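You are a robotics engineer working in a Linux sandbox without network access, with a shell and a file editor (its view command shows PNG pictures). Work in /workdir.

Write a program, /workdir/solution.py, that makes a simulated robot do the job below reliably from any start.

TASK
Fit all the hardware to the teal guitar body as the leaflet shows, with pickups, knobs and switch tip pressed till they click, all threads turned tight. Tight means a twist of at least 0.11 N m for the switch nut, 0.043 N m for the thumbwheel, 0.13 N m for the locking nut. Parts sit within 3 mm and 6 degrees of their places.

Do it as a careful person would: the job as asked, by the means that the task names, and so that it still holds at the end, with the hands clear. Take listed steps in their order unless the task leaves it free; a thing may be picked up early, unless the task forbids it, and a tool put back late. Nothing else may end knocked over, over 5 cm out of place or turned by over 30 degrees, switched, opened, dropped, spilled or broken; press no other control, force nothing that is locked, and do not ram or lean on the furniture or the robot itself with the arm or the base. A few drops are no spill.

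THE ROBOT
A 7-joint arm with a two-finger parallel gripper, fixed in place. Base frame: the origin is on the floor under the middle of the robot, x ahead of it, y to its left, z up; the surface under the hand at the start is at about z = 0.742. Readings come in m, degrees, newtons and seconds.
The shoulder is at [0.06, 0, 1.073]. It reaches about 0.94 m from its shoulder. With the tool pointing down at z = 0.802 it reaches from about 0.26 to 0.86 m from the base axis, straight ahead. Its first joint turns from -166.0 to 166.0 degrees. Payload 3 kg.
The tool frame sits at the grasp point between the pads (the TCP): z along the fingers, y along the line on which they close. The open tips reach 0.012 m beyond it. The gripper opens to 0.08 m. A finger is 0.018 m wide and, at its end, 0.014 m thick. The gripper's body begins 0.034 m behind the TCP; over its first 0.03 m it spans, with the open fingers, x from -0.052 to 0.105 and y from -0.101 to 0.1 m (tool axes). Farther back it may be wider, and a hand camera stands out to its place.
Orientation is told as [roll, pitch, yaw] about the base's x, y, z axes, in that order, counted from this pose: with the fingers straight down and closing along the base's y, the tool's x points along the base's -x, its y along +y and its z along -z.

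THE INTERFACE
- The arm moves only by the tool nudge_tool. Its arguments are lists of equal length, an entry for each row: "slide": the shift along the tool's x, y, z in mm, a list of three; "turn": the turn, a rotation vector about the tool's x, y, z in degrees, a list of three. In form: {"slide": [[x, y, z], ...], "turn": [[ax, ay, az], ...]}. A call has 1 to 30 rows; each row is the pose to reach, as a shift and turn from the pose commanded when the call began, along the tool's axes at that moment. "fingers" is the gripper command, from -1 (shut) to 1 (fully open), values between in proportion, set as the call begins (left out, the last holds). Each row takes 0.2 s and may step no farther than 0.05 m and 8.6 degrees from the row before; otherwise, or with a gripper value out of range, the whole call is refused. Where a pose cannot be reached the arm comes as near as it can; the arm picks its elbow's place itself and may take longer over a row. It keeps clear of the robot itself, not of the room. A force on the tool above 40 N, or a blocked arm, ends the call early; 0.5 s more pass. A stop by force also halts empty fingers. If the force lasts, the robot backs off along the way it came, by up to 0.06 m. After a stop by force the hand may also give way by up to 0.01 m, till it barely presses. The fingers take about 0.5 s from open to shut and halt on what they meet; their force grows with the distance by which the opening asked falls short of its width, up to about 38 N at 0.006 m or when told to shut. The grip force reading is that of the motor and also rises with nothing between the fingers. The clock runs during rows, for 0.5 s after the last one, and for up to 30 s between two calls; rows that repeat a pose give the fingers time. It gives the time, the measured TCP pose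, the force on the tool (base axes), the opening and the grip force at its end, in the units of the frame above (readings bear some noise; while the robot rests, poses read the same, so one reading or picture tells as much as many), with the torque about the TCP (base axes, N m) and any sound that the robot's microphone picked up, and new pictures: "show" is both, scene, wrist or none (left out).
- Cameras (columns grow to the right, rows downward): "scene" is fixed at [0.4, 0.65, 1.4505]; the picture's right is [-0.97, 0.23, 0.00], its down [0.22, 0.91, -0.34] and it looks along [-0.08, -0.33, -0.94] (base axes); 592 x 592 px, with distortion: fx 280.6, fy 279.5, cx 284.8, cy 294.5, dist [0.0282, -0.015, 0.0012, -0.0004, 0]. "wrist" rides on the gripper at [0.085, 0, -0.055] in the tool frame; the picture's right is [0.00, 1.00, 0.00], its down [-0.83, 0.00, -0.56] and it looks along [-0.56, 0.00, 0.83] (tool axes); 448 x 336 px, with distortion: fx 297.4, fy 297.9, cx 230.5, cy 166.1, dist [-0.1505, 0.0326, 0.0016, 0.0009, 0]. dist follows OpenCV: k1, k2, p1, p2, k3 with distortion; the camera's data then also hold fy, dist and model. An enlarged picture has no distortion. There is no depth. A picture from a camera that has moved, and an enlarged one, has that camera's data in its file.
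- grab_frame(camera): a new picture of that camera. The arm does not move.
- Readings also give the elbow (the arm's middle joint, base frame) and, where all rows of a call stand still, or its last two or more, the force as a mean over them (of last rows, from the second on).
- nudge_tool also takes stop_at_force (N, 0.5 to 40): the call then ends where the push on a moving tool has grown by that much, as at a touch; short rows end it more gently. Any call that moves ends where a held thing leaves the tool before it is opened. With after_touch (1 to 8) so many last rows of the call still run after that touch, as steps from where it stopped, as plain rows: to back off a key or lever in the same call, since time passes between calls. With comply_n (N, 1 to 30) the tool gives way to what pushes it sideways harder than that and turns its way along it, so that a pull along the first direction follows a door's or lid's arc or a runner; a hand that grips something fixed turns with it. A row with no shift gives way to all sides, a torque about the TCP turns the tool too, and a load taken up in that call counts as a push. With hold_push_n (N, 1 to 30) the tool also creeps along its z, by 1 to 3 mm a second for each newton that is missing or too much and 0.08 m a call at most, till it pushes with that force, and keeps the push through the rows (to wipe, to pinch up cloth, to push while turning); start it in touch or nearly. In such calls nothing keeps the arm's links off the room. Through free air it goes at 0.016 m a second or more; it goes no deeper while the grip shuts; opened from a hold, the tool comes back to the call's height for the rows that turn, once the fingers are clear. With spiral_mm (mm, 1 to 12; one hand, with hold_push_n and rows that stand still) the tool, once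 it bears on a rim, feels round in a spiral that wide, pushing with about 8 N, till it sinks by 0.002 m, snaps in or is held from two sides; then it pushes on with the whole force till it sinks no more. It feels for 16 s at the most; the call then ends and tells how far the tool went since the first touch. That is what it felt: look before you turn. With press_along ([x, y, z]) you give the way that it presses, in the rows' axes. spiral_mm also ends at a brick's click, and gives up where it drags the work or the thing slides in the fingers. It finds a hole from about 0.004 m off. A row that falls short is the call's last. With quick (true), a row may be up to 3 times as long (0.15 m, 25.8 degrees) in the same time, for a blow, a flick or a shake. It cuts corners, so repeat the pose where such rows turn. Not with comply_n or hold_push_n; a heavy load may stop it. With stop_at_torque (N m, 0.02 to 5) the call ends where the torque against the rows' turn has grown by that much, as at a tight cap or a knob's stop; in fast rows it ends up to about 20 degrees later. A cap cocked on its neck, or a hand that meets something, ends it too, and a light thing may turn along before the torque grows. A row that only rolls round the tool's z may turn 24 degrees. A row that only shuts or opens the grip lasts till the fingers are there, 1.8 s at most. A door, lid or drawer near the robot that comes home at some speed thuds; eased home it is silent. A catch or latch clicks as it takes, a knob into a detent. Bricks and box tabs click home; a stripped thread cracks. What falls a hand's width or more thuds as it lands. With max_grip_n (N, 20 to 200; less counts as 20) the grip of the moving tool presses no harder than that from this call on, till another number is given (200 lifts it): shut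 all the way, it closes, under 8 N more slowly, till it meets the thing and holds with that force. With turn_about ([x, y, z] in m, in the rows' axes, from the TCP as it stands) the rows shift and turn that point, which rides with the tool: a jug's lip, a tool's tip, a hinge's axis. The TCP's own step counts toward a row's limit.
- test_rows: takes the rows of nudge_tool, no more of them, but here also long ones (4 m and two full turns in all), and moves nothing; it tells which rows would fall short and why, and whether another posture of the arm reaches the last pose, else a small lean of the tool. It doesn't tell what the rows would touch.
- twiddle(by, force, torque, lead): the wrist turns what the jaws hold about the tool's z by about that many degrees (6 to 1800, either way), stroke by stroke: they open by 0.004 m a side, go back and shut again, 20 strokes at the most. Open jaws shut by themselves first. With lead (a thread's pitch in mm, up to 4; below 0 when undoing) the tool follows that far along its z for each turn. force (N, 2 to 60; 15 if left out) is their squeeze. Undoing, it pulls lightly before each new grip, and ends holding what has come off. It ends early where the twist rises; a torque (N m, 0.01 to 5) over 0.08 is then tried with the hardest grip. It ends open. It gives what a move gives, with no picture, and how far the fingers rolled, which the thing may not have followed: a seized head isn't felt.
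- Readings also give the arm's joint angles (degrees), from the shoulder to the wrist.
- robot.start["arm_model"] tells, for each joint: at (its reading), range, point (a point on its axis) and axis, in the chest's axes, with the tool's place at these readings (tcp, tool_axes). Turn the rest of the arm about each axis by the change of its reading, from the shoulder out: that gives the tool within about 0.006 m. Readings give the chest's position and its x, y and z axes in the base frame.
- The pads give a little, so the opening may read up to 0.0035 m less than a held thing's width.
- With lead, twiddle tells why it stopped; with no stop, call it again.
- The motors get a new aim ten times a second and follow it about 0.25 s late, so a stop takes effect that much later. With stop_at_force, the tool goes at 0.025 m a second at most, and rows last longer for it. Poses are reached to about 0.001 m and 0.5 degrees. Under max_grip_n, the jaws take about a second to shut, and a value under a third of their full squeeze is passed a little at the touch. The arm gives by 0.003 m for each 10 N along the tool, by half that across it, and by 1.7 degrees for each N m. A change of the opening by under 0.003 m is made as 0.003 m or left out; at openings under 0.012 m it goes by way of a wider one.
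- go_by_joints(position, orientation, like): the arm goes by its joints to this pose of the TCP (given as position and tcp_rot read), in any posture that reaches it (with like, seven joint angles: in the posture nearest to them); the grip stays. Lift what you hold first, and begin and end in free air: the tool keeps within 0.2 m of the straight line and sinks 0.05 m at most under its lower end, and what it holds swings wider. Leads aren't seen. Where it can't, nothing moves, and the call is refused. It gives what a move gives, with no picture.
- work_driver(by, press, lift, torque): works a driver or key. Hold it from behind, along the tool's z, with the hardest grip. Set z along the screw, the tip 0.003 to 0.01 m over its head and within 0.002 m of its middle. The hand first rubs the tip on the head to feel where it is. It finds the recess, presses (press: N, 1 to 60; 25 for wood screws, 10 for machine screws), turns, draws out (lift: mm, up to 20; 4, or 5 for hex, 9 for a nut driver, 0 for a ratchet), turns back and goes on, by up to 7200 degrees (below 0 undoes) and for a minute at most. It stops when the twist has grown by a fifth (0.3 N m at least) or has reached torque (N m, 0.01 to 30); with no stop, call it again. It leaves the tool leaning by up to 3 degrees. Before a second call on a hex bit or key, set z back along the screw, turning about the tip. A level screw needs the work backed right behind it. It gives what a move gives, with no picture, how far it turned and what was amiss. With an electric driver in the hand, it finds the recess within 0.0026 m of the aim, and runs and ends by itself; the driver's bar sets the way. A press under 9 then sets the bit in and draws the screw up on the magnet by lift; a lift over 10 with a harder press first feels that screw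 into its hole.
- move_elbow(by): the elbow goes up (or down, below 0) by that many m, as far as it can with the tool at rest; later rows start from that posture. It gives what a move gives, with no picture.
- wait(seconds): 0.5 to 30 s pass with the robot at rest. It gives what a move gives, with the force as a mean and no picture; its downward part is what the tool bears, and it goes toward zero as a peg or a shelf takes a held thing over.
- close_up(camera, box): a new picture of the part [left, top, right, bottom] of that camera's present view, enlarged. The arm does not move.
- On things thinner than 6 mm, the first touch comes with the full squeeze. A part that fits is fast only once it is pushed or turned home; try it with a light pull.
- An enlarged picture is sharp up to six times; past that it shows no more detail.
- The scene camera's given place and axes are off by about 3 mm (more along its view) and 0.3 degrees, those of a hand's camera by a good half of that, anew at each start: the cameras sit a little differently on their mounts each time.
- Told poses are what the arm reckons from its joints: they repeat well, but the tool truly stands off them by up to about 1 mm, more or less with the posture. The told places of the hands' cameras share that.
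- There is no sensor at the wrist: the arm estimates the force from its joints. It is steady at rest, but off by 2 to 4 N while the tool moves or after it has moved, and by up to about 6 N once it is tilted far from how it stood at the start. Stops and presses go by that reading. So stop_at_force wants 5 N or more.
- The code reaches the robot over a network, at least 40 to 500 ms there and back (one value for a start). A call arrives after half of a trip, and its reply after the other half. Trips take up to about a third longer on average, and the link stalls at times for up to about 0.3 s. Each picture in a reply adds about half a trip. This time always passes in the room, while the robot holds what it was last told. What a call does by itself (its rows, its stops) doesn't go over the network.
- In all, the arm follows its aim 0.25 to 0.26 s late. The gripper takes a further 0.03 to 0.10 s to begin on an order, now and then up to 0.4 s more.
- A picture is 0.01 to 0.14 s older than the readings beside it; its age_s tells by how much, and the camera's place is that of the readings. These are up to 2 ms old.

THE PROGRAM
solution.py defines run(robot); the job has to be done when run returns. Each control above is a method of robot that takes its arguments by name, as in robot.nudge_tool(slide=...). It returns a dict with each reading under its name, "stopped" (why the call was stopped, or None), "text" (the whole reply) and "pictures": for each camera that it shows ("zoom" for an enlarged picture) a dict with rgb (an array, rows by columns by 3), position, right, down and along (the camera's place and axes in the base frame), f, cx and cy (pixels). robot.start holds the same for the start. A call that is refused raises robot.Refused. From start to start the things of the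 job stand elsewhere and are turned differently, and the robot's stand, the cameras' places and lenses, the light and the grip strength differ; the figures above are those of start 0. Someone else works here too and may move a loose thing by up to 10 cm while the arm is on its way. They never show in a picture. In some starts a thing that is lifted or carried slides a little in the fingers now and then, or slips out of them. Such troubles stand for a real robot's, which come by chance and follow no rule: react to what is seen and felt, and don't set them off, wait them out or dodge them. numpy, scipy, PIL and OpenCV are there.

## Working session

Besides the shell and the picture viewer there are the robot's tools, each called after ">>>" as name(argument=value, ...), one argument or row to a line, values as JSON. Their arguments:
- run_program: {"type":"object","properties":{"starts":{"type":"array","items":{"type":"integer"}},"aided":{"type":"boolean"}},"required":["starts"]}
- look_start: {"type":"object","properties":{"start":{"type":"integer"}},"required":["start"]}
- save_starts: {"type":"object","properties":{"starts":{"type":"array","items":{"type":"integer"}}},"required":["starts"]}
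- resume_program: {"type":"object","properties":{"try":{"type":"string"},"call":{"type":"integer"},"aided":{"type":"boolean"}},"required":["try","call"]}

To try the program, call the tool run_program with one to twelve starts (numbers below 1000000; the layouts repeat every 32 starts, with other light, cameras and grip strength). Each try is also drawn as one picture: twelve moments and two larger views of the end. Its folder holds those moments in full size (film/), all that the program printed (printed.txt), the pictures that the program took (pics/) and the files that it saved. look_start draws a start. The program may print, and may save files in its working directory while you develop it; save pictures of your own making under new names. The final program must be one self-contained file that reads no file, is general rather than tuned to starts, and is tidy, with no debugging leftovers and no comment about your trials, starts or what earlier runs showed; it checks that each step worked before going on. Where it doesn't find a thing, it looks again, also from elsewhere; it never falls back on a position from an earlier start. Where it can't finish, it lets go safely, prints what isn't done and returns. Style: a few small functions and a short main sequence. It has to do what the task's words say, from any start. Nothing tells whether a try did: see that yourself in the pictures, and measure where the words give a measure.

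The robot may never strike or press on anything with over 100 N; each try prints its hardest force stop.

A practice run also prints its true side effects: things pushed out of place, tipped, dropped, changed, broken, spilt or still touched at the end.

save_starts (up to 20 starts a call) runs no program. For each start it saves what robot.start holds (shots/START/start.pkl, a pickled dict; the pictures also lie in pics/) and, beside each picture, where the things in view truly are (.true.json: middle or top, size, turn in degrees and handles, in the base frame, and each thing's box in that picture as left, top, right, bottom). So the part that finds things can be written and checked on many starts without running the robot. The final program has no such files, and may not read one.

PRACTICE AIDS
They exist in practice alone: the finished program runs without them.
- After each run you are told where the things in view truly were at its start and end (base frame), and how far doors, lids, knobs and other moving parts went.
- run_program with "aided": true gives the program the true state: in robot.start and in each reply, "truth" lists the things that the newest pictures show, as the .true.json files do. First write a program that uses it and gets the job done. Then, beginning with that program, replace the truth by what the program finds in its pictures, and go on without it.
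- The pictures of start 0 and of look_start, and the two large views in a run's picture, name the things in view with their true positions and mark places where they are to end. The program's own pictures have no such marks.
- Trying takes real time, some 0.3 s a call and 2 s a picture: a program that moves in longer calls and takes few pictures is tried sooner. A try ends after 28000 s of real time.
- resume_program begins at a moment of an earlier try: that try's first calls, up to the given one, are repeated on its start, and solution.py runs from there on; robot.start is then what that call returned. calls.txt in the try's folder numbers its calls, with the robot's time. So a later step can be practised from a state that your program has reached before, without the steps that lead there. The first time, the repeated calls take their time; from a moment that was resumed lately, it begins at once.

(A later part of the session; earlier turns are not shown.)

View /workdir/runs/026_start228/film.png

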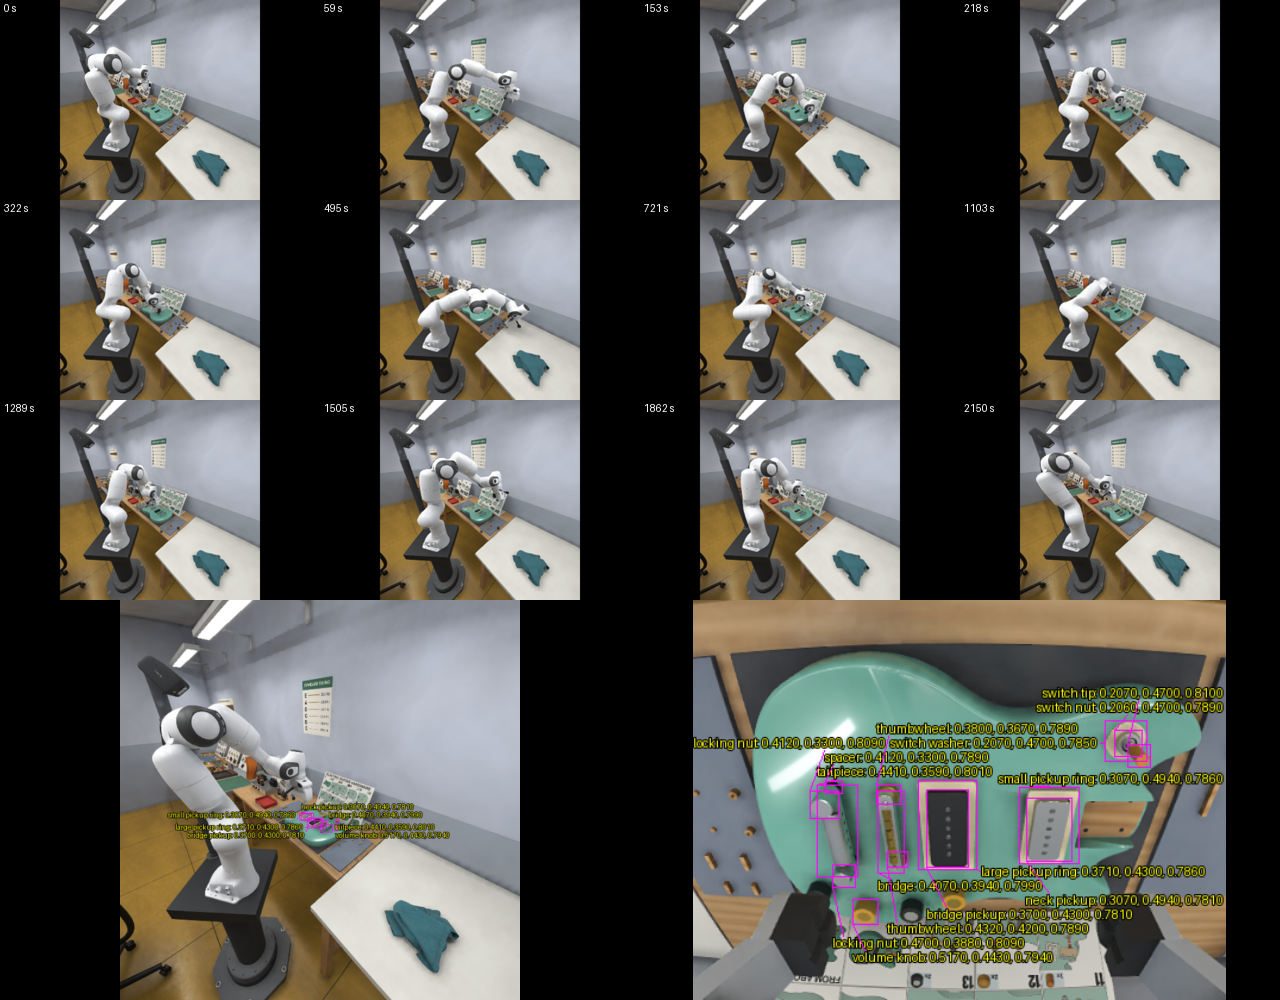

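```bash
cd /workdir; sed -n 293,312p runs/026_start228/log.txt | cut -c1-230; echo; for d in runs/026_start*; do echo $d; awk '/==== switch tip/{f=1} /==== volume/{f=0} f' $d/log.txt | grep -E "stop touch|heard|lower ->|spiral" | tail -6| cut -c1-130; done
```

```text
  1918 1002   plan_grasp -> cost 2 lean 0 yaw 94 open 16 [ 0.  0. 11.] axis [0. 0. 0.] depths [0. 0. 0.] reach -14
  1925 1007   pick -> True shut 9.4 w 9.4 part at [  75.8 -101.7   44.3] tilt 0 yaw -31
  1928 1010   measure_load -> [-0.7 -0.  11.5] axis [0.2 0.3 0. ] was [-0.6  0.  11.7] w 9.4 [0.52, 0.52, 0.43, 0.33, 0.43] [no truth]
  1932 1013   stop touch at [-127.9  -89.7   44.9]
  1933 1014   stop touch at [-128.3  -89.8   41. ]
  1933 1014   lower -> True w 9.4 part at [-128.3  -89.1   29.5] tilt 0 yaw -34 place [-128.1  -89.5    0.5] aim [0. 0.]
  1935 1015   heard snap
  1935 1015   stop touch at [-128.1  -89.5   37.9]
  1935 1015   press -> None tool [-128.1  -89.5   37.9] w 9.4 part at [-128.1  -88.8   26.4] tilt 0 yaw -34
  1943 1022   inspect -> switch tip True score 0.63 [0.74, 0.74, 0.59, 0.71, 0.0, 0.0] [-128.2  -89.3   26.8] tilt 2 yaw 8 [no truth]
  1943 1022   finish -> True
  1943 1022  assemble -> cpu 199 real 2514
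  1943 1022  assemble ==== volume knob (11.1, 87.7, 0)
  1949 1026   measure_seat -> (11.1, 87.7, 0) off [ 1.4 -1.5 -0. ] yaw 0.0 [0.65]
  1956 1030   inspect -> volume knob True score 0.55 [0.69, 0.69, 0.61, 0.66, 0.0, 0.0] [284.5 -99.7 -28.1] tilt 0 yaw 1 [no truth]
  1956 1030   plan_grasp -> cost 5 lean 0 yaw 92 open 31 [ 0.  0. 10.] axis [0. 0. 0.] depths [0. 0. 0.] reach -11
  1965 1035   pick -> True shut 23.4 w 23.4 part at [ 284.2 -100.1    7.5] tilt 1 yaw 0
  1970 1038   measure_load -> [-0.4 -0.  10.3] axis [-0. -0.  0.] was [-0.  -0.  10.2] w 23.4 [0.51, 0.48, 0.27, 0.18, 0.14] [no truth]
  1975 1041   stop touch at [12.3 86.1 22.2]
  1975 1041   lower -> True w 23.4 part at [12.4 86.5 11.9] tilt 0 yaw -2 place [12.5 86.2 -0. ] aim [0. 0.]

runs/026_start224
  1453  716    stop touch at [ 62.2 -99.8  16.2]
  1476  732   stop touch at [-127.6  -89.1   42.3]
  1479  733   heard snap
  1479  734   lower -> True w 9.6 part at [-127.6  -88.6   25.3] tilt 0 yaw -1 place [-127.5  -89.     0.5] aim [0. 0.]
  1481  735   stop touch at [-127.8  -88.2   34.4]
runs/026_start226
  1793  698    stop touch at [  81.  -102.4   16.2]
  1833  717   stop touch at [-129.4  -88.2   43.7]
  1835  718   heard snap
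  1835  718   stop touch at [-129.4  -88.    37.1]
  1835  718   lower -> True w 9.4 part at [-129.5  -88.2   25.5] tilt 0 yaw -6 place [-129.7  -88.6    0.7] aim [0. 0.]
  1837  719   stop touch at [-129.4  -88.    37.1]
runs/026_start227
  1516  691    stop touch at [  67.3 -100.6   16.4]
  1549  708    stop touch at [  79.9 -101.7   15.6]
  1575  725   stop touch at [-129.3  -88.8   43. ]
  1577  726   heard snap
  1578  727   lower -> True w 9.4 part at [-129.4  -89.    24.7] tilt 0 yaw -31 place [-129.2  -89.3    0.5] aim [0. 0.]
  1580  728   stop touch at [-129.2  -89.1   36.4]
runs/026_start228
  1909  996    stop touch at [  81.  -102.8   15.6]
  1932 1013   stop touch at [-127.9  -89.7   44.9]
  1933 1014   stop touch at [-128.3  -89.8   41. ]
  1933 1014   lower -> True w 9.4 part at [-128.3  -89.1   29.5] tilt 0 yaw -34 place [-128.1  -89.5    0.5] aim [0. 0.]
  1935 1015   heard snap
  1935 1015   stop touch at [-128.1  -89.5   37.9]
runs/026_start229
  1648  817    stop touch at [  82.1 -102.6   15.8]
  1677  836   stop touch at [-127.7  -88.4   44.6]
  1679  837   heard snap
  1679  837   stop touch at [-127.9  -88.5   38.4]
  1679  837   lower -> True w 9.5 part at [-127.9  -88.1   27.3] tilt 0 yaw -25 place [-127.6  -88.2    0.3] aim [0. 0.]
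  1681  838   stop touch at [-127.7  -88.6   36. ]
runs/026_start230
  1546  724    stop touch at [  61.7 -100.1   16. ]
  1572  741   stop touch at [-128.7  -88.8   43.2]
  1574  742   heard snap
  1574  742   stop touch at [-128.7  -88.9   36.5]
  1574  742   lower -> True w 9.3 part at [-128.7  -89.2   25.2] tilt 0 yaw 52 place [-128.9  -89.4    0.7] aim [0. 0.]
  1575  743   stop touch at [-128.7  -88.9   36.5]
runs/026_start232
  1303  648    stop touch at [  73.3 -100.9   20.6]
  1336  665    stop touch at [  80.4 -102.5   15.4]
  1365  683   stop touch at [-128.8  -89.4   43.1]
  1367  684   heard snap
  1368  685   lower -> True w 9.6 part at [-128.7  -89.1   24.5] tilt 0 yaw 130 place [-128.9  -89.7    0.3] aim [0. 0.]
  1370  686   stop touch at [-128.8  -89.3   35.9]
runs/026_start233
  1286  660    stop touch at [  78.1 -103.7   16.9]
  1319  681   stop touch at [-129.2  -89.7   45.1]
  1321  682   heard snap
  1321  682   stop touch at [-129.4  -89.5   38.4]
  1321  682   lower -> True w 9.2 part at [-129.4  -89.7   27.5] tilt 0 yaw -12 place [-129.6  -90.1    0.7] aim [0. 0.]
  1323  683   stop touch at [-129.4  -89.6   36.4]
runs/026_start234
  1376  667    stop touch at [  79.8 -102.3   16.2]
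  1407  685   stop touch at [-128.3  -90.3   44.3]
  1409  686   heard snap
  1409  686   stop touch at [-128.5  -90.2   35.8]
  1409  686   lower -> True w 9.4 part at [-128.5  -89.6   25.4] tilt 0 yaw 143 place [-128.1  -90.     0.9] aim [0. 0.]
  1411  687   stop touch at [-128.5  -90.2   35.8]
runs/026_start237
  1364  643    stop touch at [  85.4 -103.    15.6]
  1394  662   stop touch at [-128.4  -89.4   43.9]
  1396  663   heard snap
  1397  664   lower -> True w 9.7 part at [-128.3  -88.8   24.8] tilt 0 yaw 111 place [-128.2  -89.     0.4] aim [0. 0.]
  1399  665   stop touch at [-128.4  -88.1   33.8]
runs/026_start239
  1592  735    stop touch at [  82.  -102.6   15.8]
  1617  751   stop touch at [-128.7  -88.4   43. ]
  1619  752   heard snap
  1620  753   lower -> True w 9.4 part at [-128.8  -88.6   24.9] tilt 0 yaw 47 place [-128.5  -88.6    0.4] aim [0. 0.]
  1622  754   stop touch at [-128.8  -87.7   35.4]
runs/026_start240
  1981  817    stop touch at [  81.8 -102.9   14.7]
  2010  833   stop touch at [-127.9  -89.    42.5]
  2012  834   heard snap
  2013  835   lower -> True w 9.4 part at [-127.9  -89.3   24.2] tilt 0 yaw 1 place [-127.9  -89.1   -0.3] aim [0. 0.]
  2015  836   stop touch at [-128.   -89.2   35.3]
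```

```bash
cd /workdir; sed -n 1,200p runs/026_start228/calls.txt | head -5; grep -n "snap" runs/026_start228/log.txt
```

```text
1 6.2 s nudge_tool
2 6.3 s close_up
3 6.4 s close_up
4 8.6 s nudge_tool
5 8.7 s close_up
163:  1045  533   heard snap
202:  1286  653   heard snap
299:  1935 1015   heard snap
314:  1978 1043   heard snap
330:  2030 1076   heard snap
352:  2099 1121   heard snap
367:  2138 1147   heard snap
```

```bash
cd /workdir; for d in runs/026_start* runs/023_start*; do echo $d; awk '/==== locking nut/{f=1} /==== bridge/{f=0} f' $d/log.txt | grep -B3 -E "lower ->" | grep -E "stop touch|lower ->|spiral|measure_load" | sed -E 's/^ *[0-9]+ +[0-9]+ +//' | sed -E 's/was.*//; s/stopped in row.*/ /; s/tilt.*place/place/; s/aim.*//' | tr '\n' '|' | sed 's/\]\s*|measure/]\nmeasure/g' | cut -c1-260; echo; done
```

```text
runs/026_start224
measure_load -> [-0.1 -0.  13. ] axis [ 0.1 -0.3  0. ] |stop touch at [115.9  41.2  45.1]|lower -> True w 17.1 part at [115.9  41.1  32.2] place [116.2  41.3   0.7]
measure_load -> [ 0.9 -0.1 13.4] axis [0.2 1.4 0. ] |stop touch at [116.  -41.   45.3]|lower -> True w 16.8 part at [116.  -41.6  31.9] place [116.2 -40.6   0.7] |

runs/026_start226
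measure_load -> [ 1.  -0.1 12.7] axis [-0.5  0.8  0. ] |stop touch at [115.2  39.6  45.1]|lower -> True w 16.8 part at [115.3  38.9  32.4] place [115.4  39.4   0.8]
measure_load -> [ 0.4 -0.  13.1] axis [-0.  -0.6  0. ] |stop touch at [114.9 -42.7  45.4]|lower -> True w 16.8 part at [115.  -43.3  32.3] place [114.8 -42.8   0.8] |

runs/026_start227
measure_load -> [-0.  -0.  12.9] axis [ 0.3 -0.4  0. ] |stop touch at [115.2  39.5  44.7]|lower -> True w 16.7 part at [115.1  39.4  31.8] place [115.4  39.8   0.3]
measure_load -> [ 0.6 -0.  13.1] axis [ 0.2 -0.9  0. ] |stop touch at [115.3 -41.3  44.8]|lower -> True w 16.7 part at [115.2 -42.2  31.7] place [115.2 -42.1   0.2] |

runs/026_start228
measure_load -> [ 0.3 -0.  13. ] axis [0.6 0.  0. ] |stop touch at [115.9  39.7  44.4]|lower -> True w 16.9 part at [115.8  39.5  31.4] place [115.9  40.    0.4]
measure_load -> [ 0.  -0.  13.1] axis [-0.3 -0.1  0. ] |stop touch at [115.2 -43.   44.3]|lower -> True w 16.6 part at [115.2 -43.   31.2] place [115.4 -42.1   0.5] |

runs/026_start229
measure_load -> [-0.3  0.  12.3] axis [-0.5  0.1  0. ] |stop touch at [116.1  38.8  44.2]|lower -> True w 17.1 part at [116.2  39.1  31.9] place [116.7  39.4   0.5]
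measure_load -> [ 0.3 -0.1 13.2] axis [0.5 0.2 0. ] |stop touch at [116.2 -42.7  44.8]|lower -> True w 16.8 part at [116.1 -43.   31.6] place [115.8 -42.5   0.4] |

runs/026_start230
measure_load -> [ 0.1 -0.  11.9] axis [-0.2 -0.6  0. ] |stop touch at [115.8  39.9  44.2]|lower -> True w 16.7 part at [115.9  39.7  32.3] place [115.9  39.8   0.9]
measure_load -> [ 0.4 -0.  12.3] axis [ 0.5 -0.1  0. ] |stop touch at [115.8 -42.2  44.6]|lower -> True w 16.7 part at [115.7 -42.6  32.2] place [115.6 -42.1   0.7] |

runs/026_start232
measure_load -> [-0.1  0.  13.1] axis [-0.2 -0.   0. ] |stop touch at [115.   40.4  44.5]|lower -> True w 16.6 part at [115.1  40.5  31.4] place [115.2  40.3   0.1]
measure_load -> [-0.9 -0.  13.6] axis [-0.6 -2.1  0. ] |stop touch at [115.3 -42.3  45. ]|lower -> True w 17.0 part at [115.5 -41.9  31.4] place [115.  -41.8   0.2] |

runs/026_start233
measure_load -> [-0.4  0.  13.1] axis [-0.4 -0.   0. ] |stop touch at [115.4  39.7  45.2]|lower -> True w 16.8 part at [115.4  40.   32.1] place [115.4  40.2   0.7]
measure_load -> [ 0.3  0.  13.2] axis [-0.3  0.8  0. ] |stop touch at [115.5 -41.4  48.6]|stop touch at [115.7 -42.   45.2]|lower -> True w 16.5 part at [115.8 -42.2  32. ] place [115.3 -41.7   0.6] |

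runs/026_start234
measure_load -> [ 0.1  0.1 12.2] axis [-0.7 -1.3  0. ] |stop touch at [116.1  40.7  44. ]|lower -> True w 16.6 part at [116.1  40.3  31.8] place [116.3  40.2   0.8]
measure_load -> [-0.2  0.  13.7] axis [-0.2 -0.1  0. ] |stop touch at [115.3 -42.5  45.5]|lower -> True w 16.6 part at [115.4 -42.3  31.8] place [115.6 -41.8   0.4] |

runs/026_start237
measure_load -> [-0.5  0.  14.3] axis [-0.6 -1.8  0. ] |stop touch at [116.1  40.   45.7]|lower -> True w 16.8 part at [116.3  40.1  31.4] place [116.4  40.3   0.4]
measure_load -> [ 0.  -0.  13.4] axis [-0.1 -0.1  0. ] |stop touch at [115.8 -42.6  44.7]|lower -> True w 17.0 part at [115.8 -42.6  31.3] place [115.8 -41.9   0.4] |

runs/026_start239
measure_load -> [ 0.3 -0.  12.9] axis [-0.  -0.4  0. ] |stop touch at [115.8  39.3  45.2]|lower -> True w 16.6 part at [115.8  39.   32.3] place [116.1  39.6   0.6]
measure_load -> [-0.1 -0.  13.5] axis [ 0.1 -0.9  0. ] |stop touch at [115.9 -42.5  45.2]|lower -> True w 16.9 part at [115.9 -42.6  31.7] place [115.8 -42.2   0.5] |

runs/026_start240
measure_load -> [ 0.4 -0.  14.2] axis [-0.1 -0.1  0. ] |stop touch at [115.8  40.9  45.1]|lower -> True w 16.3 part at [116.   40.5  31. ] place [116.   40.6  -0. ]
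measure_load -> [ 1.  -0.  12.6] axis [-0.2  0.1  0. ] |stop touch at [116.3 -40.3  47.3]|stop touch at [115.4 -41.5  42.4]|lower -> True w 16.8 part at [115.4 -42.4  29.9] place [115.8 -41.6  -0. ]
measure_load -> [ 0.3  0.  12.3] axis [-0.4  0.8  0. ] |stop touch at [115.8 -42.2  42.9]|lower -> True w 16.8 part at [115.9 -42.3  30.6] place [115.8 -41.6  -0. ] |

runs/023_start103
lower -> False w 0.0 empty place [115.9  40.4   0.5]
measure_load -> [ 0. -0. 13.] axis [ 0.1 -0.1  0. ] |stop touch at [115.7  40.3  44.8]|lower -> True w 16.7 part at [115.7  40.1  31.7] place [115.9  40.4   0.5]
measure_load -> [-0.2 -0.  13.2] axis [-0.4  0.1  0. ] |stop touch at [115.3 -42.6  45.1]|lower -> True w 16.4 part at [115.4 -42.3  31.9] place [115.4 -41.8   0.5]|

runs/023_start107
measure_load -> [ 0.4 -0.  13. ] axis [-0.2  0.1  0. ] |stop touch at [115.5  41.7  45.3]|lower -> True w 16.8 part at [115.5  41.3  32.2] place [115.8  41.5   0.7]
measure_load -> [ 0.8 -0.  14.5] axis [-0.3 -0.1  0. ] |stop touch at [115.6 -40.2  46.6]|lower -> True w 17.1 part at [115.6 -41.   32.1] place [115.4 -40.7   0.7]|

runs/023_start108
measure_load -> [ 1.6 -0.  13.2] axis [-0.2  0.8  0. ] |stop touch at [116.9  41.1  46.5]|lower -> True w 16.7 part at [117.   39.7  33.3] place [117.   40.3   1.1]|lower -> False w 0.0 empty place [116.8 -41.6   1.4]
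measure_load -> [ 1.  -0.1 12.4] axis [ 0.7 -0.1  0. ] |stop touch at [116.9 -41.6  45.8]|lower -> True w 16.7 part at [116.8 -42.7  33.4] place [116.8 -41.6   1.4]|

runs/023_start110
measure_load -> [ 0.2 -0.1 12.6] axis [ 2.  -0.3  0. ] |stop touch at [116.6  38.8  44.8]|lower -> True w 16.5 part at [116.4  38.5  32.2] place [116.1  39.6   1. ]
measure_load -> [ 0.4 -0.1 13.8] axis [ 0.9 -0.6  0. ] |stop touch at [116.1 -42.7  45.6]|lower -> True w 16.5 part at [116.  -43.3  31.9] place [115.9 -43.3   0.7]|

runs/023_start118
measure_load -> [ 0.6 -0.  12.9] axis [-0.3  0.8  0. ] |stop touch at [116.4  41.   45. ]|lower -> True w 16.7 part at [116.6  40.5  32. ] place [116.3  40.8   0.9]
measure_load -> [-0.5  0.1 12.9] axis [-1.7 -2.8  0. ] |stop touch at [116.2 -41.5  45.2]|lower -> True w 16.7 part at [116.5 -41.6  32.3] place [116.4 -41.2   0.3]|

runs/023_start119
measure_load -> [-0.1 -0.  13.1] axis [ 0.  -0.2  0. ] |stop touch at [116.3  40.4  44.9]|lower -> True w 16.9 part at [116.3  40.5  31.8] place [116.5  40.7   0.3]
measure_load -> [-0.1 -0.  13.3] axis [-0.2 -0.6  0. ] |stop touch at [116.5 -41.9  44.7]|lower -> True w 16.9 part at [116.5 -42.   31.5] place [116.3 -41.4   0.1]|

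runs/023_start120
lower -> False w 0.0 empty place [116.1  39.6   0.7]
measure_load -> [ 0.5 -0.  12.7] axis [-0.1  0.2  0. ] |stop touch at [115.5  40.2  44.7]|lower -> True w 16.8 part at [115.6  39.7  32. ] place [116.1  39.6   0.7]
measure_load -> [-0.3  0.  12.8] axis [-1.7 -0.4  0. ] |stop touch at [115.3 -43.   44.7]|lower -> True w 16.8 part at [115.7 -42.7  31.9] place [115.7 -42.2   0.7]|

runs/023_start122
measure_load -> [-0.2 -0.  13.5] axis [-0.  -0.6  0. ] |stop touch at [114.9  40.5  45.4]|lower -> True w 16.8 part at [114.9  40.4  31.9] place [115.1  40.8   0. ]
measure_load -> [ 0.2 -0.1 12.9] axis [ 0.9 -0.   0. ] |stop touch at [115.6 -41.1  44.4]|lower -> True w 16.8 part at [115.4 -41.4  31.5] place [115.5 -41.1   0.3]|

runs/023_start123
lower -> False w 0.0 empty place [115.6  40.7   0.2]
measure_load -> [ 0.4 -0.1 12.5] axis [0.6 0.9 0. ] |stop touch at [115.8  40.8  44.5]|lower -> True w 17.0 part at [115.7  40.5  32. ] place [115.6  40.7   0.2]
measure_load -> [-0.1 -0.  13.6] axis [-0.1 -0.8  0. ] |stop touch at [115.8 -41.1  45.4]|lower -> True w 16.7 part at [115.8 -41.3  31.8] place [115.7 -41.2   0.1]|

runs/023_start126
measure_load -> [ 0.6  0.  13.2] axis [-1.1  0.9  0. ] |stop touch at [115.6  40.8  44.3]|lower -> True w 17.0 part at [115.9  40.4  31.1] place [116.   40.4   0.2]
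measure_load -> [-0.1 -0.  12.4] axis [0.6 0.1 0. ] |stop touch at [116.2 -41.7  43.4]|lower -> True w 16.8 part at [116.2 -41.6  31. ] place [116.  -41.4   0. ]|

runs/023_start29
measure_load -> [-0.  -0.1 13.9] axis [ 0.3 -0.5  0. ] |stop touch at [115.8  40.8  44.4]|lower -> True w 16.4 part at [115.8  40.7  30.5] place [115.5  39.9  -0.3]
measure_load -> [ 0.9 -0.1 12.6] axis [ 0.3 -0.5  0. ] |stop touch at [115.3 -42.1  43.6]|lower -> True w 16.4 part at [115.2 -43.   31. ] place [115.1 -42.2  -0.2]|

runs/023_start97
measure_load -> [ 0.1  0.1 13.3] axis [-0.8 -0.2  0. ] |stop touch at [116.5  40.6  43.9]|lower -> True w 16.8 part at [116.6  40.5  30.6] place [116.5  40.4   0.1]
measure_load -> [ 0.1  0.  13.2] axis [-0.7 -1.1  0. ] |stop touch at [116.8 -41.6  44.5]|lower -> True w 16.5 part at [116.9 -42.   31.3] place [116.4 -41.5  -0.1]|
```

```bash
cd /workdir; ls runs/026_start240/o0* | grep -i -E "lock" ; cat dev/mo.py
```

```text
runs/026_start240/o039_in_lockingnut.jpg
runs/026_start240/o040_in_lockingnut.jpg
runs/026_start240/o041_hand_lockingnut.jpg
runs/026_start240/o042_in_lockingnut.jpg
runs/026_start240/o043_in_lockingnut.jpg
runs/026_start240/o044_in_lockingnut.jpg
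runs/026_start240/o045_in_lockingnut.jpg
runs/026_start240/o046_hand_lockingnut.jpg
runs/026_start240/o047_in_lockingnut.jpg
runs/026_start240/o048_in_lockingnut.jpg
runs/026_start240/o049_hand_lockingnut.jpg
runs/026_start240/o050_no_lockingnut.jpg
runs/026_start240/o051_no_lockingnut.jpg
runs/026_start240/o052_in_lockingnut.jpg
runs/026_start240/o053_in_lockingnut.jpg
runs/026_start240/o054_hand_lockingnut.jpg
runs/026_start240/o055_in_lockingnut.jpg
runs/026_start240/o056_in_lockingnut.jpg
runs/026_start240/o057_in_lockingnut.jpg
runs/026_start240/o058_hand_lockingnut.jpg
runs/026_start240/o059_in_lockingnut.jpg
runs/026_start240/o060_in_lockingnut.jpg
runs/026_start240/o061_hand_lockingnut.jpg
runs/026_start240/o062_in_lockingnut.jpg
runs/026_start240/o063_in_lockingnut.jpg
# mo.py RUN START cols height patterns... : montage of overlay pictures
import sys,glob,cv2,numpy as np
d=f'/workdir/runs/{sys.argv[1]}_start{sys.argv[2]}/'; cols,h=int(sys.argv[3]),int(sys.argv[4]); I=[]
for p in sys.argv[5:]:
    for f in sorted(glob.glob(d+p+'*')):
        a=cv2.imread(f); s=min(h/a.shape[0],h*4/3/a.shape[1]); a=cv2.resize(a,None,fx=s,fy=s,interpolation=cv2.INTER_AREA); c=np.zeros((h,h*4//3+1,3),np.uint8); c[:a.shape[0],:a.shape[1]]=a[:h,:c.shape[1]]; cv2.putText(c,f.split('/')[-1][:22],(3,14),0,.5,(0,255,255),1); I.append(c)
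while len(I)%cols: I.append(I[0]*0)
cv2.imwrite('/workdir/v/a.png',np.vstack([np.hstack(I[k:k+cols]) for k in range(0,len(I),cols)]))
```

```bash
cd /workdir; cat runs/026_start240/printed.txt | cut -c1-300; for d in runs/026_start*; do echo $d; awk '/==== switch nut/{f=1} /==== switch tip/{f=0} f' $d/log.txt | grep -E "plan_grasp|twiddle|lower ->|set_down|inspect" | cut -c1-120; done
```

```text
All the hardware is fitted.
real 2791 cpu 138 robot 2318 calls 991
runs/026_start224
  1287  649   inspect -> switch nut True score 0.53 [0.66, 0.5, 0.55, 0.12, 0.05, 0.09] [-284.3 -131.2  -24.6] tilt 1 ya
  1287  649   plan_grasp -> cost 0 lean 1 yaw 94 open 25 [-0.   0.   9.5] axis [0. 0. 0.] depths [0. 0. 0.] reach -32
  1302  659   lower -> True w 17.1 part at [-127.8  -87.1   12.7] tilt 0 yaw 2 place [-127.7  -87.6   -0.2] aim [0. 0.]
  1397  685    twiddle the twist at the wrist rose to the torque asked for 0.7985
  1405  690   inspect -> switch nut True score 0.49 [0.58, 0.45, 0.49, 0.11, 0.1, 0.09] [-127.2  -88.7    6. ] tilt 1 ya
runs/026_start226
  1541  614   inspect -> switch nut True score 0.48 [0.6, 0.47, 0.49, 0.12, 0.07, 0.09] [-285.6 -130.   -24.7] tilt 1 ya
  1541  614   plan_grasp -> cost 1 lean 1 yaw 88 open 25 [0.  0.  9.5] axis [0. 0. 0.] depths [0. 0. 0.] reach -16
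  1561  624   lower -> True w 17.8 part at [-129.9  -87.8   12.7] tilt 0 yaw -63 place [-129.9  -87.8    0.2] aim [0. 0.
  1666  650    twiddle the twist at the wrist rose to the torque asked for 0.7989
  1674  655   inspect -> switch nut True score 0.47 [0.54, 0.47, 0.15, 0.11, 0.12, 0.11] [-129.5  -88.3    6.3] tilt 0 y
runs/026_start227
  1354  632   inspect -> switch nut True score 0.49 [0.62, 0.07, 0.09, 0.04, 0.07, 0.07] [-319.5 -149.9  -25. ] tilt 0 y
  1354  632   plan_grasp -> cost 3 lean 0 yaw 93 open 25 [-0.  -0.   9.5] axis [0. 0. 0.] depths [0. 0. 0.] reach -33
  1372  643   lower -> True w 17.5 part at [-129.2  -89.1   11.9] tilt 0 yaw 143 place [-129.3  -88.8   -0.6] aim [0. 0.
  1475  669    twiddle the twist at the wrist rose to the torque asked for 0.7985
  1482  674   inspect -> switch nut True score 0.50 [0.57, 0.51, 0.16, 0.11, 0.12, 0.12] [-129.1  -89.1    5.6] tilt 0 y
runs/026_start228
  1430  750   inspect -> switch nut False score 0.07 [0.04, 0.08, 0.03, 0.07, 0.04, 0.07] [360.7  41.1 -34.1] tilt 75 ya
  1442  756   inspect -> switch nut False score 0.13 [0.04, 0.09, 0.06, 0.14, 0.06, 0.15] [338.5  33.1 -29.3] tilt 19 ya
  1454  762   inspect -> switch nut False score 0.09 [0.06, 0.16, 0.11, 0.16, 0.11, 0.16] [315.5 118.5 -30.9] tilt 68 ya
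  1467  768   inspect -> switch nut False score 0.10 [0.19, 0.16, 0.11, 0.15, 0.11, 0.15] [272.8 130.4 -35.1] tilt 63 ya
  1479  774   inspect -> switch nut False score 0.10 [0.26, 0.16, 0.11, 0.16, 0.11, 0.16] [314.3  84.7 -33.2] tilt 88 ya
  1497  781   inspect -> switch nut False score 0.14 [0.12, 0.19, 0.18, 0.15, 0.06, 0.12] [-445.2  320.8  -33.2] tilt 84
  1539  810   inspect -> switch nut False score 0.25 [0.13, 0.23, 0.14, 0.25, 0.15, 0.25] [361.1   5.3 -28.8] tilt 96 ya
  1577  837   inspect -> switch nut False score 0.14 [0.13, 0.12, 0.08, 0.12, 0.17, 0.2] [221.7 140.9 -35.1] tilt 95 yaw
  1625  868   inspect -> switch nut False score 0.15 [0.1, 0.18, 0.16, 0.21, 0.16, 0.21] [-223.4  141.9  -37.3] tilt 83 
  1641  874   inspect -> switch nut False score 0.24 [0.22, 0.26, 0.16, 0.21, 0.16, 0.22] [-198.   148.5  -35.3] tilt 86
  1655  880   inspect -> switch nut False score 0.10 [0.19, 0.2, 0.07, 0.1, 0.07, 0.1] [-326.     6.9  -27. ] tilt 85 ya
  1683  890   inspect -> switch nut False score 0.07 [0.13, 0.16, 0.07, 0.1, 0.14, 0.15] [-258.3    6.9  -27.3] tilt 92 
  1715  914   inspect -> switch nut True score 0.59 [0.69, 0.58, 0.61, 0.09, 0.05, 0.07] [-285.2 -131.1  -25.1] tilt 1 y
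  1715  914   plan_grasp -> cost 0 lean 1 yaw 94 open 25 [-0.   0.   9.5] axis [0. 0. 0.] depths [0. 0. 0.] reach -32
  1731  925   lower -> True w 17.6 part at [-128.4  -88.7   11.9] tilt 0 yaw -8 place [-128.6  -88.9   -0.2] aim [0. 0.]
  1822  951    twiddle the twist at the wrist rose to the torque asked for 0.7979
  1829  956   inspect -> switch nut True score 0.53 [0.6, 0.15, 0.11, 0.13, 0.14, 0.13] [-128.   -89.2    5.7] tilt 1 ya
runs/026_start229
  1365  695   inspect -> switch nut True score 0.48 [0.62, 0.05, 0.04, 0.06, 0.05, 0.07] [-284.9 -130.3  -24.8] tilt 0 y
  1365  695   plan_grasp -> cost 1 lean 0 yaw 92 open 25 [0.  0.  9.5] axis [0. 0. 0.] depths [0. 0. 0.] reach -16
  1380  705   lower -> True w 17.8 part at [-128.2  -88.1   12. ] tilt 0 yaw 122 place [-128.1  -88.    -0.2] aim [0. 0.
  1475  731    twiddle the twist at the wrist rose to the torque asked for 0.7981
  1482  736   inspect -> switch nut True score 0.49 [0.56, 0.5, 0.17, 0.12, 0.13, 0.13] [-127.7  -88.1    5.9] tilt 1 ya
runs/026_start230
  1376  658   inspect -> switch nut True score 0.47 [0.61, 0.47, 0.46, 0.09, 0.06, 0.07] [-305.5 -125.1  -24.6] tilt 0 y
  1376  658   plan_grasp -> cost 8 lean 0 yaw 93 open 25 [ 0.  -0.   9.5] axis [0. 0. 0.] depths [0. 0. 0.] reach -25
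  1393  669   lower -> True w 17.7 part at [-128.4  -88.4   12.9] tilt 0 yaw 54 place [-128.8  -88.5    0.2] aim [0. 0.]
  1492  696    twiddle the twist at the wrist rose to the torque asked for 0.7987
  1499  701   inspect -> switch nut True score 0.44 [0.53, 0.28, 0.18, 0.31, 0.17, 0.27] [-128.8  -89.5    6. ] tilt 0 y
runs/026_start232
  1146  586   inspect -> switch nut True score 0.55 [0.64, 0.51, 0.58, 0.11, 0.06, 0.09] [-283.7 -132.2  -24.9] tilt 1 y
  1146  586   plan_grasp -> cost 0 lean 1 yaw 85 open 25 [0.  0.  9.5] axis [0. 0. 0.] depths [0. 0. 0.] reach -40
  1161  596   lower -> True w 18.1 part at [-128.6  -89.1   11.8] tilt 0 yaw 17 place [-129.   -88.8   -0.2] aim [0. 0.]
  1255  622    twiddle the twist at the wrist rose to the torque asked for 0.7986
  1262  627   inspect -> switch nut True score 0.49 [0.57, 0.5, 0.15, 0.13, 0.13, 0.12] [-128.7  -89.5    5.5] tilt 0 ya
runs/026_start233
  1112  591   inspect -> switch nut True score 0.54 [0.66, 0.53, 0.56, 0.1, 0.04, 0.07] [-321.8  -63.3  -24.7] tilt 0 ya
  1112  591   plan_grasp -> cost 0 lean 0 yaw 88 open 25 [0.  0.  9.5] axis [0. 0. 0.] depths [0. 0. 0.] reach -32
  1128  602   lower -> True w 17.8 part at [-128.7  -89.4   12.2] tilt 0 yaw -1 place [-129.4  -89.3    0.2] aim [0. 0.]
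  1222  628    twiddle the twist at the wrist rose to the torque asked for 0.7986
  1228  633   inspect -> switch nut True score 0.48 [0.58, 0.2, 0.33, 0.14, 0.1, 0.1] [-129.5  -90.     5.8] tilt 0 yaw 
runs/026_start234
  1179  587   inspect -> switch nut True score 0.55 [0.65, 0.55, 0.03, 0.09, 0.05, 0.04] [-304.2 -144.9  -24.7] tilt 1 y
  1179  587   plan_grasp -> cost 1 lean 1 yaw 90 open 25 [0.  0.  9.5] axis [0. 0. 0.] depths [0. 0. 0.] reach -18
  1194  597   lower -> True w 17.6 part at [-128.5  -88.7   12.6] tilt 0 yaw 9 place [-128.3  -88.9    0.1] aim [0. 0.]
  1288  623    twiddle the twist at the wrist rose to the torque asked for 0.7991
  1295  628   inspect -> switch nut True score 0.50 [0.57, 0.5, 0.15, 0.11, 0.13, 0.11] [-128.2  -90.     6. ] tilt 0 ya
runs/026_start237
  1190  576   inspect -> switch nut True score 0.54 [0.65, 0.11, 0.16, 0.03, 0.07, 0.12] [-284.7 -129.9  -24.9] tilt 1 y
  1190  576   plan_grasp -> cost 0 lean 1 yaw 90 open 25 [ 0.  -0.   9.5] axis [0. 0. 0.] depths [0. 0. 0.] reach -32
  1204  586   lower -> True w 17.9 part at [-128.5  -87.4   11.9] tilt 0 yaw -21 place [-128.5  -87.9   -0.4] aim [0. 0.
  1297  612    twiddle the twist at the wrist rose to the torque asked for 0.7989
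  1305  617   inspect -> switch nut True score 0.52 [0.59, 0.49, 0.52, 0.13, 0.1, 0.1] [-128.2  -89.     5.8] tilt 1 yaw
runs/026_start239
  1417  670   inspect -> switch nut True score 0.52 [0.63, 0.52, 0.53, 0.1, 0.05, 0.07] [-284.5 -131.9  -24.6] tilt 0 ya
  1417  670   plan_grasp -> cost 0 lean 0 yaw 93 open 25 [-0.   0.   9.5] axis [0. 0. 0.] depths [0. 0. 0.] reach -39
  1433  680   lower -> True w 17.6 part at [-129.1  -88.    12.7] tilt 0 yaw -34 place [-128.9  -88.4   -0.3] aim [0. 0.
  1530  706    twiddle the twist at the wrist rose to the torque asked for 0.7993
  1537  711   inspect -> switch nut True score 0.47 [0.56, 0.46, 0.47, 0.14, 0.1, 0.12] [-128.6  -88.6    6. ] tilt 1 ya
runs/026_start240
  1795  753   inspect -> switch nut True score 0.56 [0.66, 0.54, 0.57, 0.1, 0.05, 0.09] [-285.  -131.6  -25.3] tilt 0 ya
  1795  753   plan_grasp -> cost 3 lean 0 yaw 40 open 25 [0.  0.  9.5] axis [0. 0. 0.] depths [0. 0. 0.] reach -25
  1815  763   lower -> True w 17.5 part at [-128.4  -89.1   11.4] tilt 0 yaw 49 place [-128.2  -89.1   -0.3] aim [0. 0.]
  1917  789    twiddle the twist at the wrist rose to the torque asked for 0.7993
  1926  794   inspect -> switch nut True score 0.50 [0.58, 0.5, 0.16, 0.14, 0.09, 0.11] [-127.6  -88.9    5.3] tilt 1 ya
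```

```bash
cd /workdir; grep -nE "survey|====|False" runs/026_start228/log.txt | cut -c1-420 | head -70
```

```text
7:    16   11  survey [320 -55] ()
8:    32   31  survey -> cpu 19 clutter 5413 tone knob 0.71 [ 265 -177  -38] 0; tone knob 0.68 [358 -16 -29] 0; thumbwheel 0.59 [241  35 -28] 2; thumbwheel 0.59 [241 -15 -28] 2; locking nut 0.58 [299  19 -31] 2; volume knob 0.57 [ 285 -100  -30] 0; locking nut 0.52 [ 369 -101  -38] 1; tailpiece 0.37 [376  52 -33] 8; volume knob 0.35 [282 -45 -30] 1; locking nut 0.35 [341  35 -29] 35; switch nut 0.25 [339  33 -34] 17;
9:    32   31  survey [320 165] ()
10:    63   51  survey -> cpu 29 clutter 8906 spacer 0.68 [261 198 -41] 1; thumbwheel 0.59 [241  35 -28] 2; locking nut 0.58 [299  19 -31] 2; bridge 0.55 [328 149 -32] 1; tailpiece 0.38 [376  51 -32] 9; locking nut 0.35 [341  35 -29] 35; spacer 0.30 [374 123 -39] 18; bridge pickup 0.29 [190 111 -30] 91; switch nut 0.28 [361  41 -34] 75; switch nut 0.26 [339  33 -29] 19; switch nut 0.25 [394  64 -29] 95; locking nut 0
11:    63   51  survey [-320  165] ()
13:    94   74  survey -> cpu 39 clutter 10267 bridge pickup 0.75 [-397   68  -32] 0; neck pickup 0.51 [-295  179  -29] 18; washer 0.31 [-270   12  -13] 89; washer 0.21 [-324    8  -26] 60; neck pickup 0.20 [-232  116  -30] 93; switch nut 0.20 [-334   10  -33] 53; bridge 0.15 [-284    9  -31] 42; tone knob 0.15 [-177   15  -29] 61
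14:    94   74  survey [-320  -55] ()
15:   117   94  survey -> cpu 53 clutter 16648 small ring 0.80 [-291  -80  -27] 0; large ring 0.79 [-291  -12  -27] 0; washer 0.78 [-337 -131  -28] 0; bridge pickup 0.76 [-396   68  -32] 0; locking nut 0.50 [-285 -130  -28] 11; switch tip 0.33 [-228 -175  -38] 86; tone knob 0.15 [-177   15  -29] 61; neck pickup 0.15 [-239  -71  -30] 94
16:   117   94  assemble ==== thumbwheel (66, 37, 0)
30:   263  145  assemble ==== thumbwheel (66, -37, 0)
44:   384  194  assemble ==== spacer (115, 41, 0)
63:   463  240  assemble ==== spacer (115, -41, 0)
80:   540  289  assemble ==== tailpiece (115, 41, 0)
91:   585  316  assemble ==== locking nut (115, 41, 0)
105:   732  363  assemble ==== locking nut (115, -41, 0)
118:   851  409  assemble ==== bridge (66, 37, 0)
125:   878  428   pick -> False shut -1.0 w 20.5 empty
129:   894  437   pick -> False shut 12.2 w 0.0 empty
130:   894  437   survey [327. 149.] ('bridge',)
131:   908  457   survey -> cpu 81 clutter 15500 bridge 0.40 [323 152 -31] 11; locking nut 0.35 [341  35 -29] 35; bridge pickup 0.29 [190 111 -30] 91; switch nut 0.28 [361  41 -34] 75; switch nut 0.26 [339  33 -29] 19; neck pickup 0.24 [347 116 -30] 94; tone knob 0.23 [323 132 -33] 88; locking nut 0.22 [359  44 -27] 90; switch tip 0.21 [324 173 -35] 41; switch nut 0.20 [316 118 -31] 68; tone knob 0.19 [190 143 -21] 9
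147:   978  494  assemble ==== bridge pickup (15.3, 0, 0)
169:  1053  539  assemble ==== neck pickup (-74.7, 0, 0)
173:  1089  556   pick -> False shut 0.0 w 38.2 empty
174:  1103  562   inspect -> neck pickup False score 0.19 [0.04, 0.16, 0.27, 0.17, 0.28, 0.17] [-295.3  178.9  -27.6] tilt 18 yaw 115 [no truth]
175:  1103  562   survey [-295.  179.] ('neck pickup',)
177:  1125  585   survey -> cpu 103 clutter 14529 neck pickup 0.49 [-276  264  -33] 4; tone knob 0.24 [-194  145  -36] 88; neck pickup 0.23 [-160  311  -17] 89; neck pickup 0.22 [-346  116  -32] 86; neck pickup 0.21 [-172  138  -33] 92; neck pickup 0.21 [-257   23  -29] 88; neck pickup 0.21 [-231  117  -27] 95; neck pickup 0.18 [-170  162    1] 88; washer 0.17 [-218   97  -25] 95; washer 0.16 [-212  127  -25] 72; swi
180:  1176  600   pick -> False shut 0.0 w 38.2 empty
208:  1294  659  assemble ==== large ring (15.3, 0, 0)
218:  1331  685  assemble ==== small ring (-74.7, 0, 0)
228:  1366  709  assemble ==== washer (-128.8, -88, 0)
232:  1386  721   pick -> False shut -1.0 w 40.0 empty
241:  1418  743  assemble ==== switch nut (-128.8, -88, 0)
242:  1430  750   inspect -> switch nut False score 0.07 [0.04, 0.08, 0.03, 0.07, 0.04, 0.07] [360.7  41.1 -34.1] tilt 75 yaw -57 [no truth]
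243:  1442  756   inspect -> switch nut False score 0.13 [0.04, 0.09, 0.06, 0.14, 0.06, 0.15] [338.5  33.1 -29.3] tilt 19 yaw 158 [no truth]
244:  1454  762   inspect -> switch nut False score 0.09 [0.06, 0.16, 0.11, 0.16, 0.11, 0.16] [315.5 118.5 -30.9] tilt 68 yaw 5 [no truth]
245:  1467  768   inspect -> switch nut False score 0.10 [0.19, 0.16, 0.11, 0.15, 0.11, 0.15] [272.8 130.4 -35.1] tilt 63 yaw -164 [no truth]
246:  1479  774   inspect -> switch nut False score 0.10 [0.26, 0.16, 0.11, 0.16, 0.11, 0.16] [314.3  84.7 -33.2] tilt 88 yaw -100 [no truth]
247:  1497  781   inspect -> switch nut False score 0.14 [0.12, 0.19, 0.18, 0.15, 0.06, 0.12] [-445.2  320.8  -33.2] tilt 84 yaw 115 [no truth]
248:  1497  781   survey [320 -55] ('switch nut',)
249:  1516  802   survey -> cpu 151 clutter 12423 tone knob 0.71 [ 265 -177  -38] 0; tone knob 0.69 [358 -15 -29] 0; volume knob 0.59 [ 285 -100  -30] 0; volume knob 0.39 [281 -44 -30] 1; switch nut 0.18 [313  82 -36] 89; switch nut 0.16 [361   5 -29] 96
251:  1539  810   inspect -> switch nut False score 0.25 [0.13, 0.23, 0.14, 0.25, 0.15, 0.25] [361.1   5.3 -28.8] tilt 96 yaw -52 [no truth]
252:  1539  810   survey [320 165] ('switch nut',)
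253:  1559  831   survey -> cpu 158 clutter 12466 bridge pickup 0.29 [190 111 -30] 91; tone knob 0.19 [190 143 -21] 90; tone knob 0.19 [211 133 -30] 87; switch nut 0.18 [269 129 -37] 91; switch nut 0.17 [308 129 -33] 71; switch nut 0.15 [222 141 -35] 95; switch nut 0.15 [313  82 -36] 98
254:  1577  837   inspect -> switch nut False score 0.14 [0.13, 0.12, 0.08, 0.12, 0.17, 0.2] [221.7 140.9 -35.1] tilt 95 yaw -8 [no truth]
255:  1577  837   survey [-320  165] ('switch nut',)
257:  1609  862   survey -> cpu 165 clutter 12385 tone knob 0.24 [-194  145  -36] 88; neck pickup 0.23 [-160  311  -17] 89; neck pickup 0.21 [-172  138  -33] 92; switch nut 0.21 [-446  317  -33] 52; neck pickup 0.21 [-257   23  -29] 88; switch nut 0.18 [-223  142  -37] 83; switch nut 0.18 [-198  149  -35] 86; washer 0.17 [-218   97  -25] 95; switch nut 0.16 [-326    7  -27] 85; washer 0.16 [-212  127  -25] 72; switch
258:  1625  868   inspect -> switch nut False score 0.15 [0.1, 0.18, 0.16, 0.21, 0.16, 0.21] [-223.4  141.9  -37.3] tilt 83 yaw -157 [no truth]
259:  1641  874   inspect -> switch nut False score 0.24 [0.22, 0.26, 0.16, 0.21, 0.16, 0.22] [-198.   148.5  -35.3] tilt 86 yaw 138 [no truth]
260:  1655  880   inspect -> switch nut False score 0.10 [0.19, 0.2, 0.07, 0.1, 0.07, 0.1] [-326.     6.9  -27. ] tilt 85 yaw -170 [no truth]
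262:  1683  890   inspect -> switch nut False score 0.07 [0.13, 0.16, 0.07, 0.1, 0.14, 0.15] [-258.3    6.9  -27.3] tilt 92 yaw -6 [no truth]
263:  1683  890   survey [-320  -55] ('switch nut',)
264:  1700  910   survey -> cpu 186 clutter 12137 switch nut 0.53 [-285 -131  -28] 0; switch tip 0.37 [-228 -174  -39] 87; switch nut 0.18 [-265  -92  -36] 92; switch nut 0.17 [-256  -27  -36] 93; washer 0.17 [-218   97  -25] 95; switch nut 0.17 [-265  -68  -36] 92; switch nut 0.16 [-325  -26  -37] 91; switch nut 0.15 [-256    3  -36] 87
277:  1829  956  assemble ==== switch tip (-128.8, -88, 0)
305:  1943 1022  assemble ==== volume knob (11.1, 87.7, 0)
320:  1986 1049  assemble ==== volume knob (108.9, 112.7, 0)
336:  2037 1082  assemble ==== tone knob (57, 109.7, 0)
358:  2106 1127  assemble ==== tone knob (154.8, 85.8, 0)
```

```bash
cd /workdir/dev; cat t38.py; cat two.sh; sed -n 80,120p harness.py; ls *.py | tr '\n' ' '
```

```text
from bi import *
D=dataset(); R=collections.defaultdict(lambda:collections.defaultdict(list)); t=time.time()
D=[l for l in D if l['after']<.46 or label(l)!='real'][int(sys.argv[1])::int(sys.argv[2])]
for l in D:
    lb=label(l); V=vw(l); p=Part(l['name'],l['guess'],l['score']); s,f=fit_closely(types.SimpleNamespace(cast=l['cast'],sunk=lambda P:Bench.sunk(types.SimpleNamespace(boards={}),P)),p,V); f=right_way_up(p.kind,f,V)
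    if lb=='lost' or lb=='real' and (apart(f,l['frame'])>1 or angle(f[:3,2],l['frame'][:3,2])>5) or lb=='fake' and s>.27:
        print(lb,l['key'],l['n'],l['name'],f'{l["after"]:.2f}->{s:.2f}',l['frame'][:3,3].round(1),f[:3,3].round(1),round(angle(l['frame'][:3,2],Z)),round(angle(f[:3,2],Z)),l['true'] and (l['true'][1].round(1),l['true'][2]))
    R[l['name']]['fake' if lb=='fake' else 'real'].append(s)
for n in R: print(f'{n:14s} real',np.sort(R[n]['real'])[:3],'fake',np.sort(R[n]['fake'])[::-1][:3])
print(len(D),time.time()-t)
export OMP_NUM_THREADS=1 OPENBLAS_NUM_THREADS=1
python3 $1 0 2 $2 > /tmp/o1 2>&1 & python3 $1 1 2 $2 > /tmp/o2 2>&1; wait; cat /tmp/o1 /tmp/o2
    if tool is None: return 'none'
    return f"cost {c:.0f} lean {angle(tool[:3,2],-Z):.0f} yaw {b.arm.posture(tool)[6]:.0f} open {op:.0f} {G(inverse(tool)@p.frame)} depths {b.relief(p).depths(apply(tool,np.r_[PALM,finger_points(op-9,op)]))} reach {b.arm.overreach(tool):.0f}"
def a_travel(r,b,goal,**k):
    if not r: return f"MISSED {goal[:3,3]} at {b.arm.tool[:3,3]} joints {H['last'].get('joint angles')}"
def b_find(b): H['bench']=b; return ''
def where(b):
    p=b.load; return f"w {b.arm.width:.1f} part at {P(b.arm.tool@p.frame)}" if p else f"w {b.arm.width:.1f} empty"
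wrap('refine',None,a_refine); wrap('close_views',None,a_views); wrap('inspect',b_inspect,a_inspect); wrap('measure_seat',None,a_seat); wrap('measure_load',b_load,a_load)
wrap('survey',lambda b,c,*w:f"{np.round(c)} {w}",a_survey); wrap('plan_grasp',None,a_plan); wrap('travel',None,a_travel)
wrap('find_body',b_find,lambda r,b:f"{P(b.arm.origin)} support {H['support']:.2f} cast {(b.cast*100).round()} shoulder {b.arm.shoulder}")
wrap('calibrate',None,lambda r,b:f"{(b.arm.mount@inverse(LENS))[:3,3]} {H['supports']}")
wrap('assemble',lambda b,s:f'==== {s.name} {s.seats[0].spot}',lambda r,b,s:f'cpu {time.process_time():.0f} real {time.time()-H["t0"]:.0f}')
wrap('drag',lambda b,p:P(p.frame),lambda r,b,p:P(p.frame)); wrap('plan_drag',None,lambda r,b,p:f'cost {r[0]:.0f} pull {r[2]}'); wrap('touch_down',lambda b,t,*o:f'{t[:3,3]} lean {angle(t[:3,2],-Z):.0f} yaw {b.arm.posture(t)[6]:.0f} depths {b.relief().depths(apply(t,PALM))} reach {b.arm.overreach(t):.0f}',lambda r,*a:r)
wrap('pick',None,lambda r,b,p,*a:f"{r} shut {H.pop('shut',-1):.1f} {where(b)}"); wrap('set_down',lambda b:''); wrap('topple',lambda b,p:'')
wrap('lower',None,lambda r,b,s,pl,aim:f'{r} {where(b)} place {pl[:3,3]} aim {aim[:2]}'); wrap('press',None,lambda r,a,c:f"{r} tool {a.tool[:3,3]} {where(H['bench'])}")
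wrap('screw',lambda a,s,p,h:f'from {h:.1f}',lambda r,*a:r); wrap('finish',None,lambda r,*a:r); wrap('push',lambda b,p,c:'')
_run=run
def run(robot):
    H['t0']=time.time(); m=re.search(r'start(\d+)',os.getcwd()); log(os.getcwd(),os.cpu_count())
    SETUP(robot)
    try: _run(Dog(robot,LIMIT,3500))
    except BaseException: log(traceback.format_exc()); print(traceback.format_exc()[-600:])
    finally:
        pickle.dump(dict(shots=H['shots'],looks=H.get('looks'),origin=H['bench'].arm.origin,start=robot.start),open('shots.pkl','wb')); print('real',round(time.time()-H['t0']),'cpu',round(time.process_time()),'robot',round(H['t']),'calls',H['n'])
LIMIT=3900
def SETUP(robot): pass
def a_leaf(r,b):
    if 'views' not in H: return
    show('leaflet',LEAFLET,b.leaflet,H['views'][-2:]); return f"{b.leaflet[:3,3]} yaw {heading(b.leaflet[:3,0]):.1f} support {H['support']:.2f}"
wrap('find_leaflet',None,a_leaf)
alltruth.py base.py bi.py bs.py build.py data.py dry.py e1.py e2.py e3.py ed.py g_arm.py g_arm0.py g_body.py g_find.py g_fit.py g_geo.py g_parts.py g_shape.py g_view.py gather1.py gather2.py gather3.py harness.py lg.py lib.py m1.py m2.py m3.py m4.py m5.py m6.py m7.py mo.py model_tool.py mont.py mv.py om.py p.py p1.py p2.py p3.py rb.py resume_lib.py s2.py s3.py s4.py st.py t1.py t10.py t11.py t12.py t13.py t14.py t15.py t16.py t17.py t18.py t19.py t2.py t20.py t21.py t22.py t23.py t24.py t25.py t26.py t27.py t28.py t29.py t3.py t30.py t31.py t32.py t33.py t34.py t35.py t36.py t37.py t38.py t39.py t4.py t40.py t41.py t5.py t6.py t7.py t8.py t9.py truth.py x1.py x2.py x3.py x4.py x5.py x6.py x_dog.py x_lib.py y1.py 
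```

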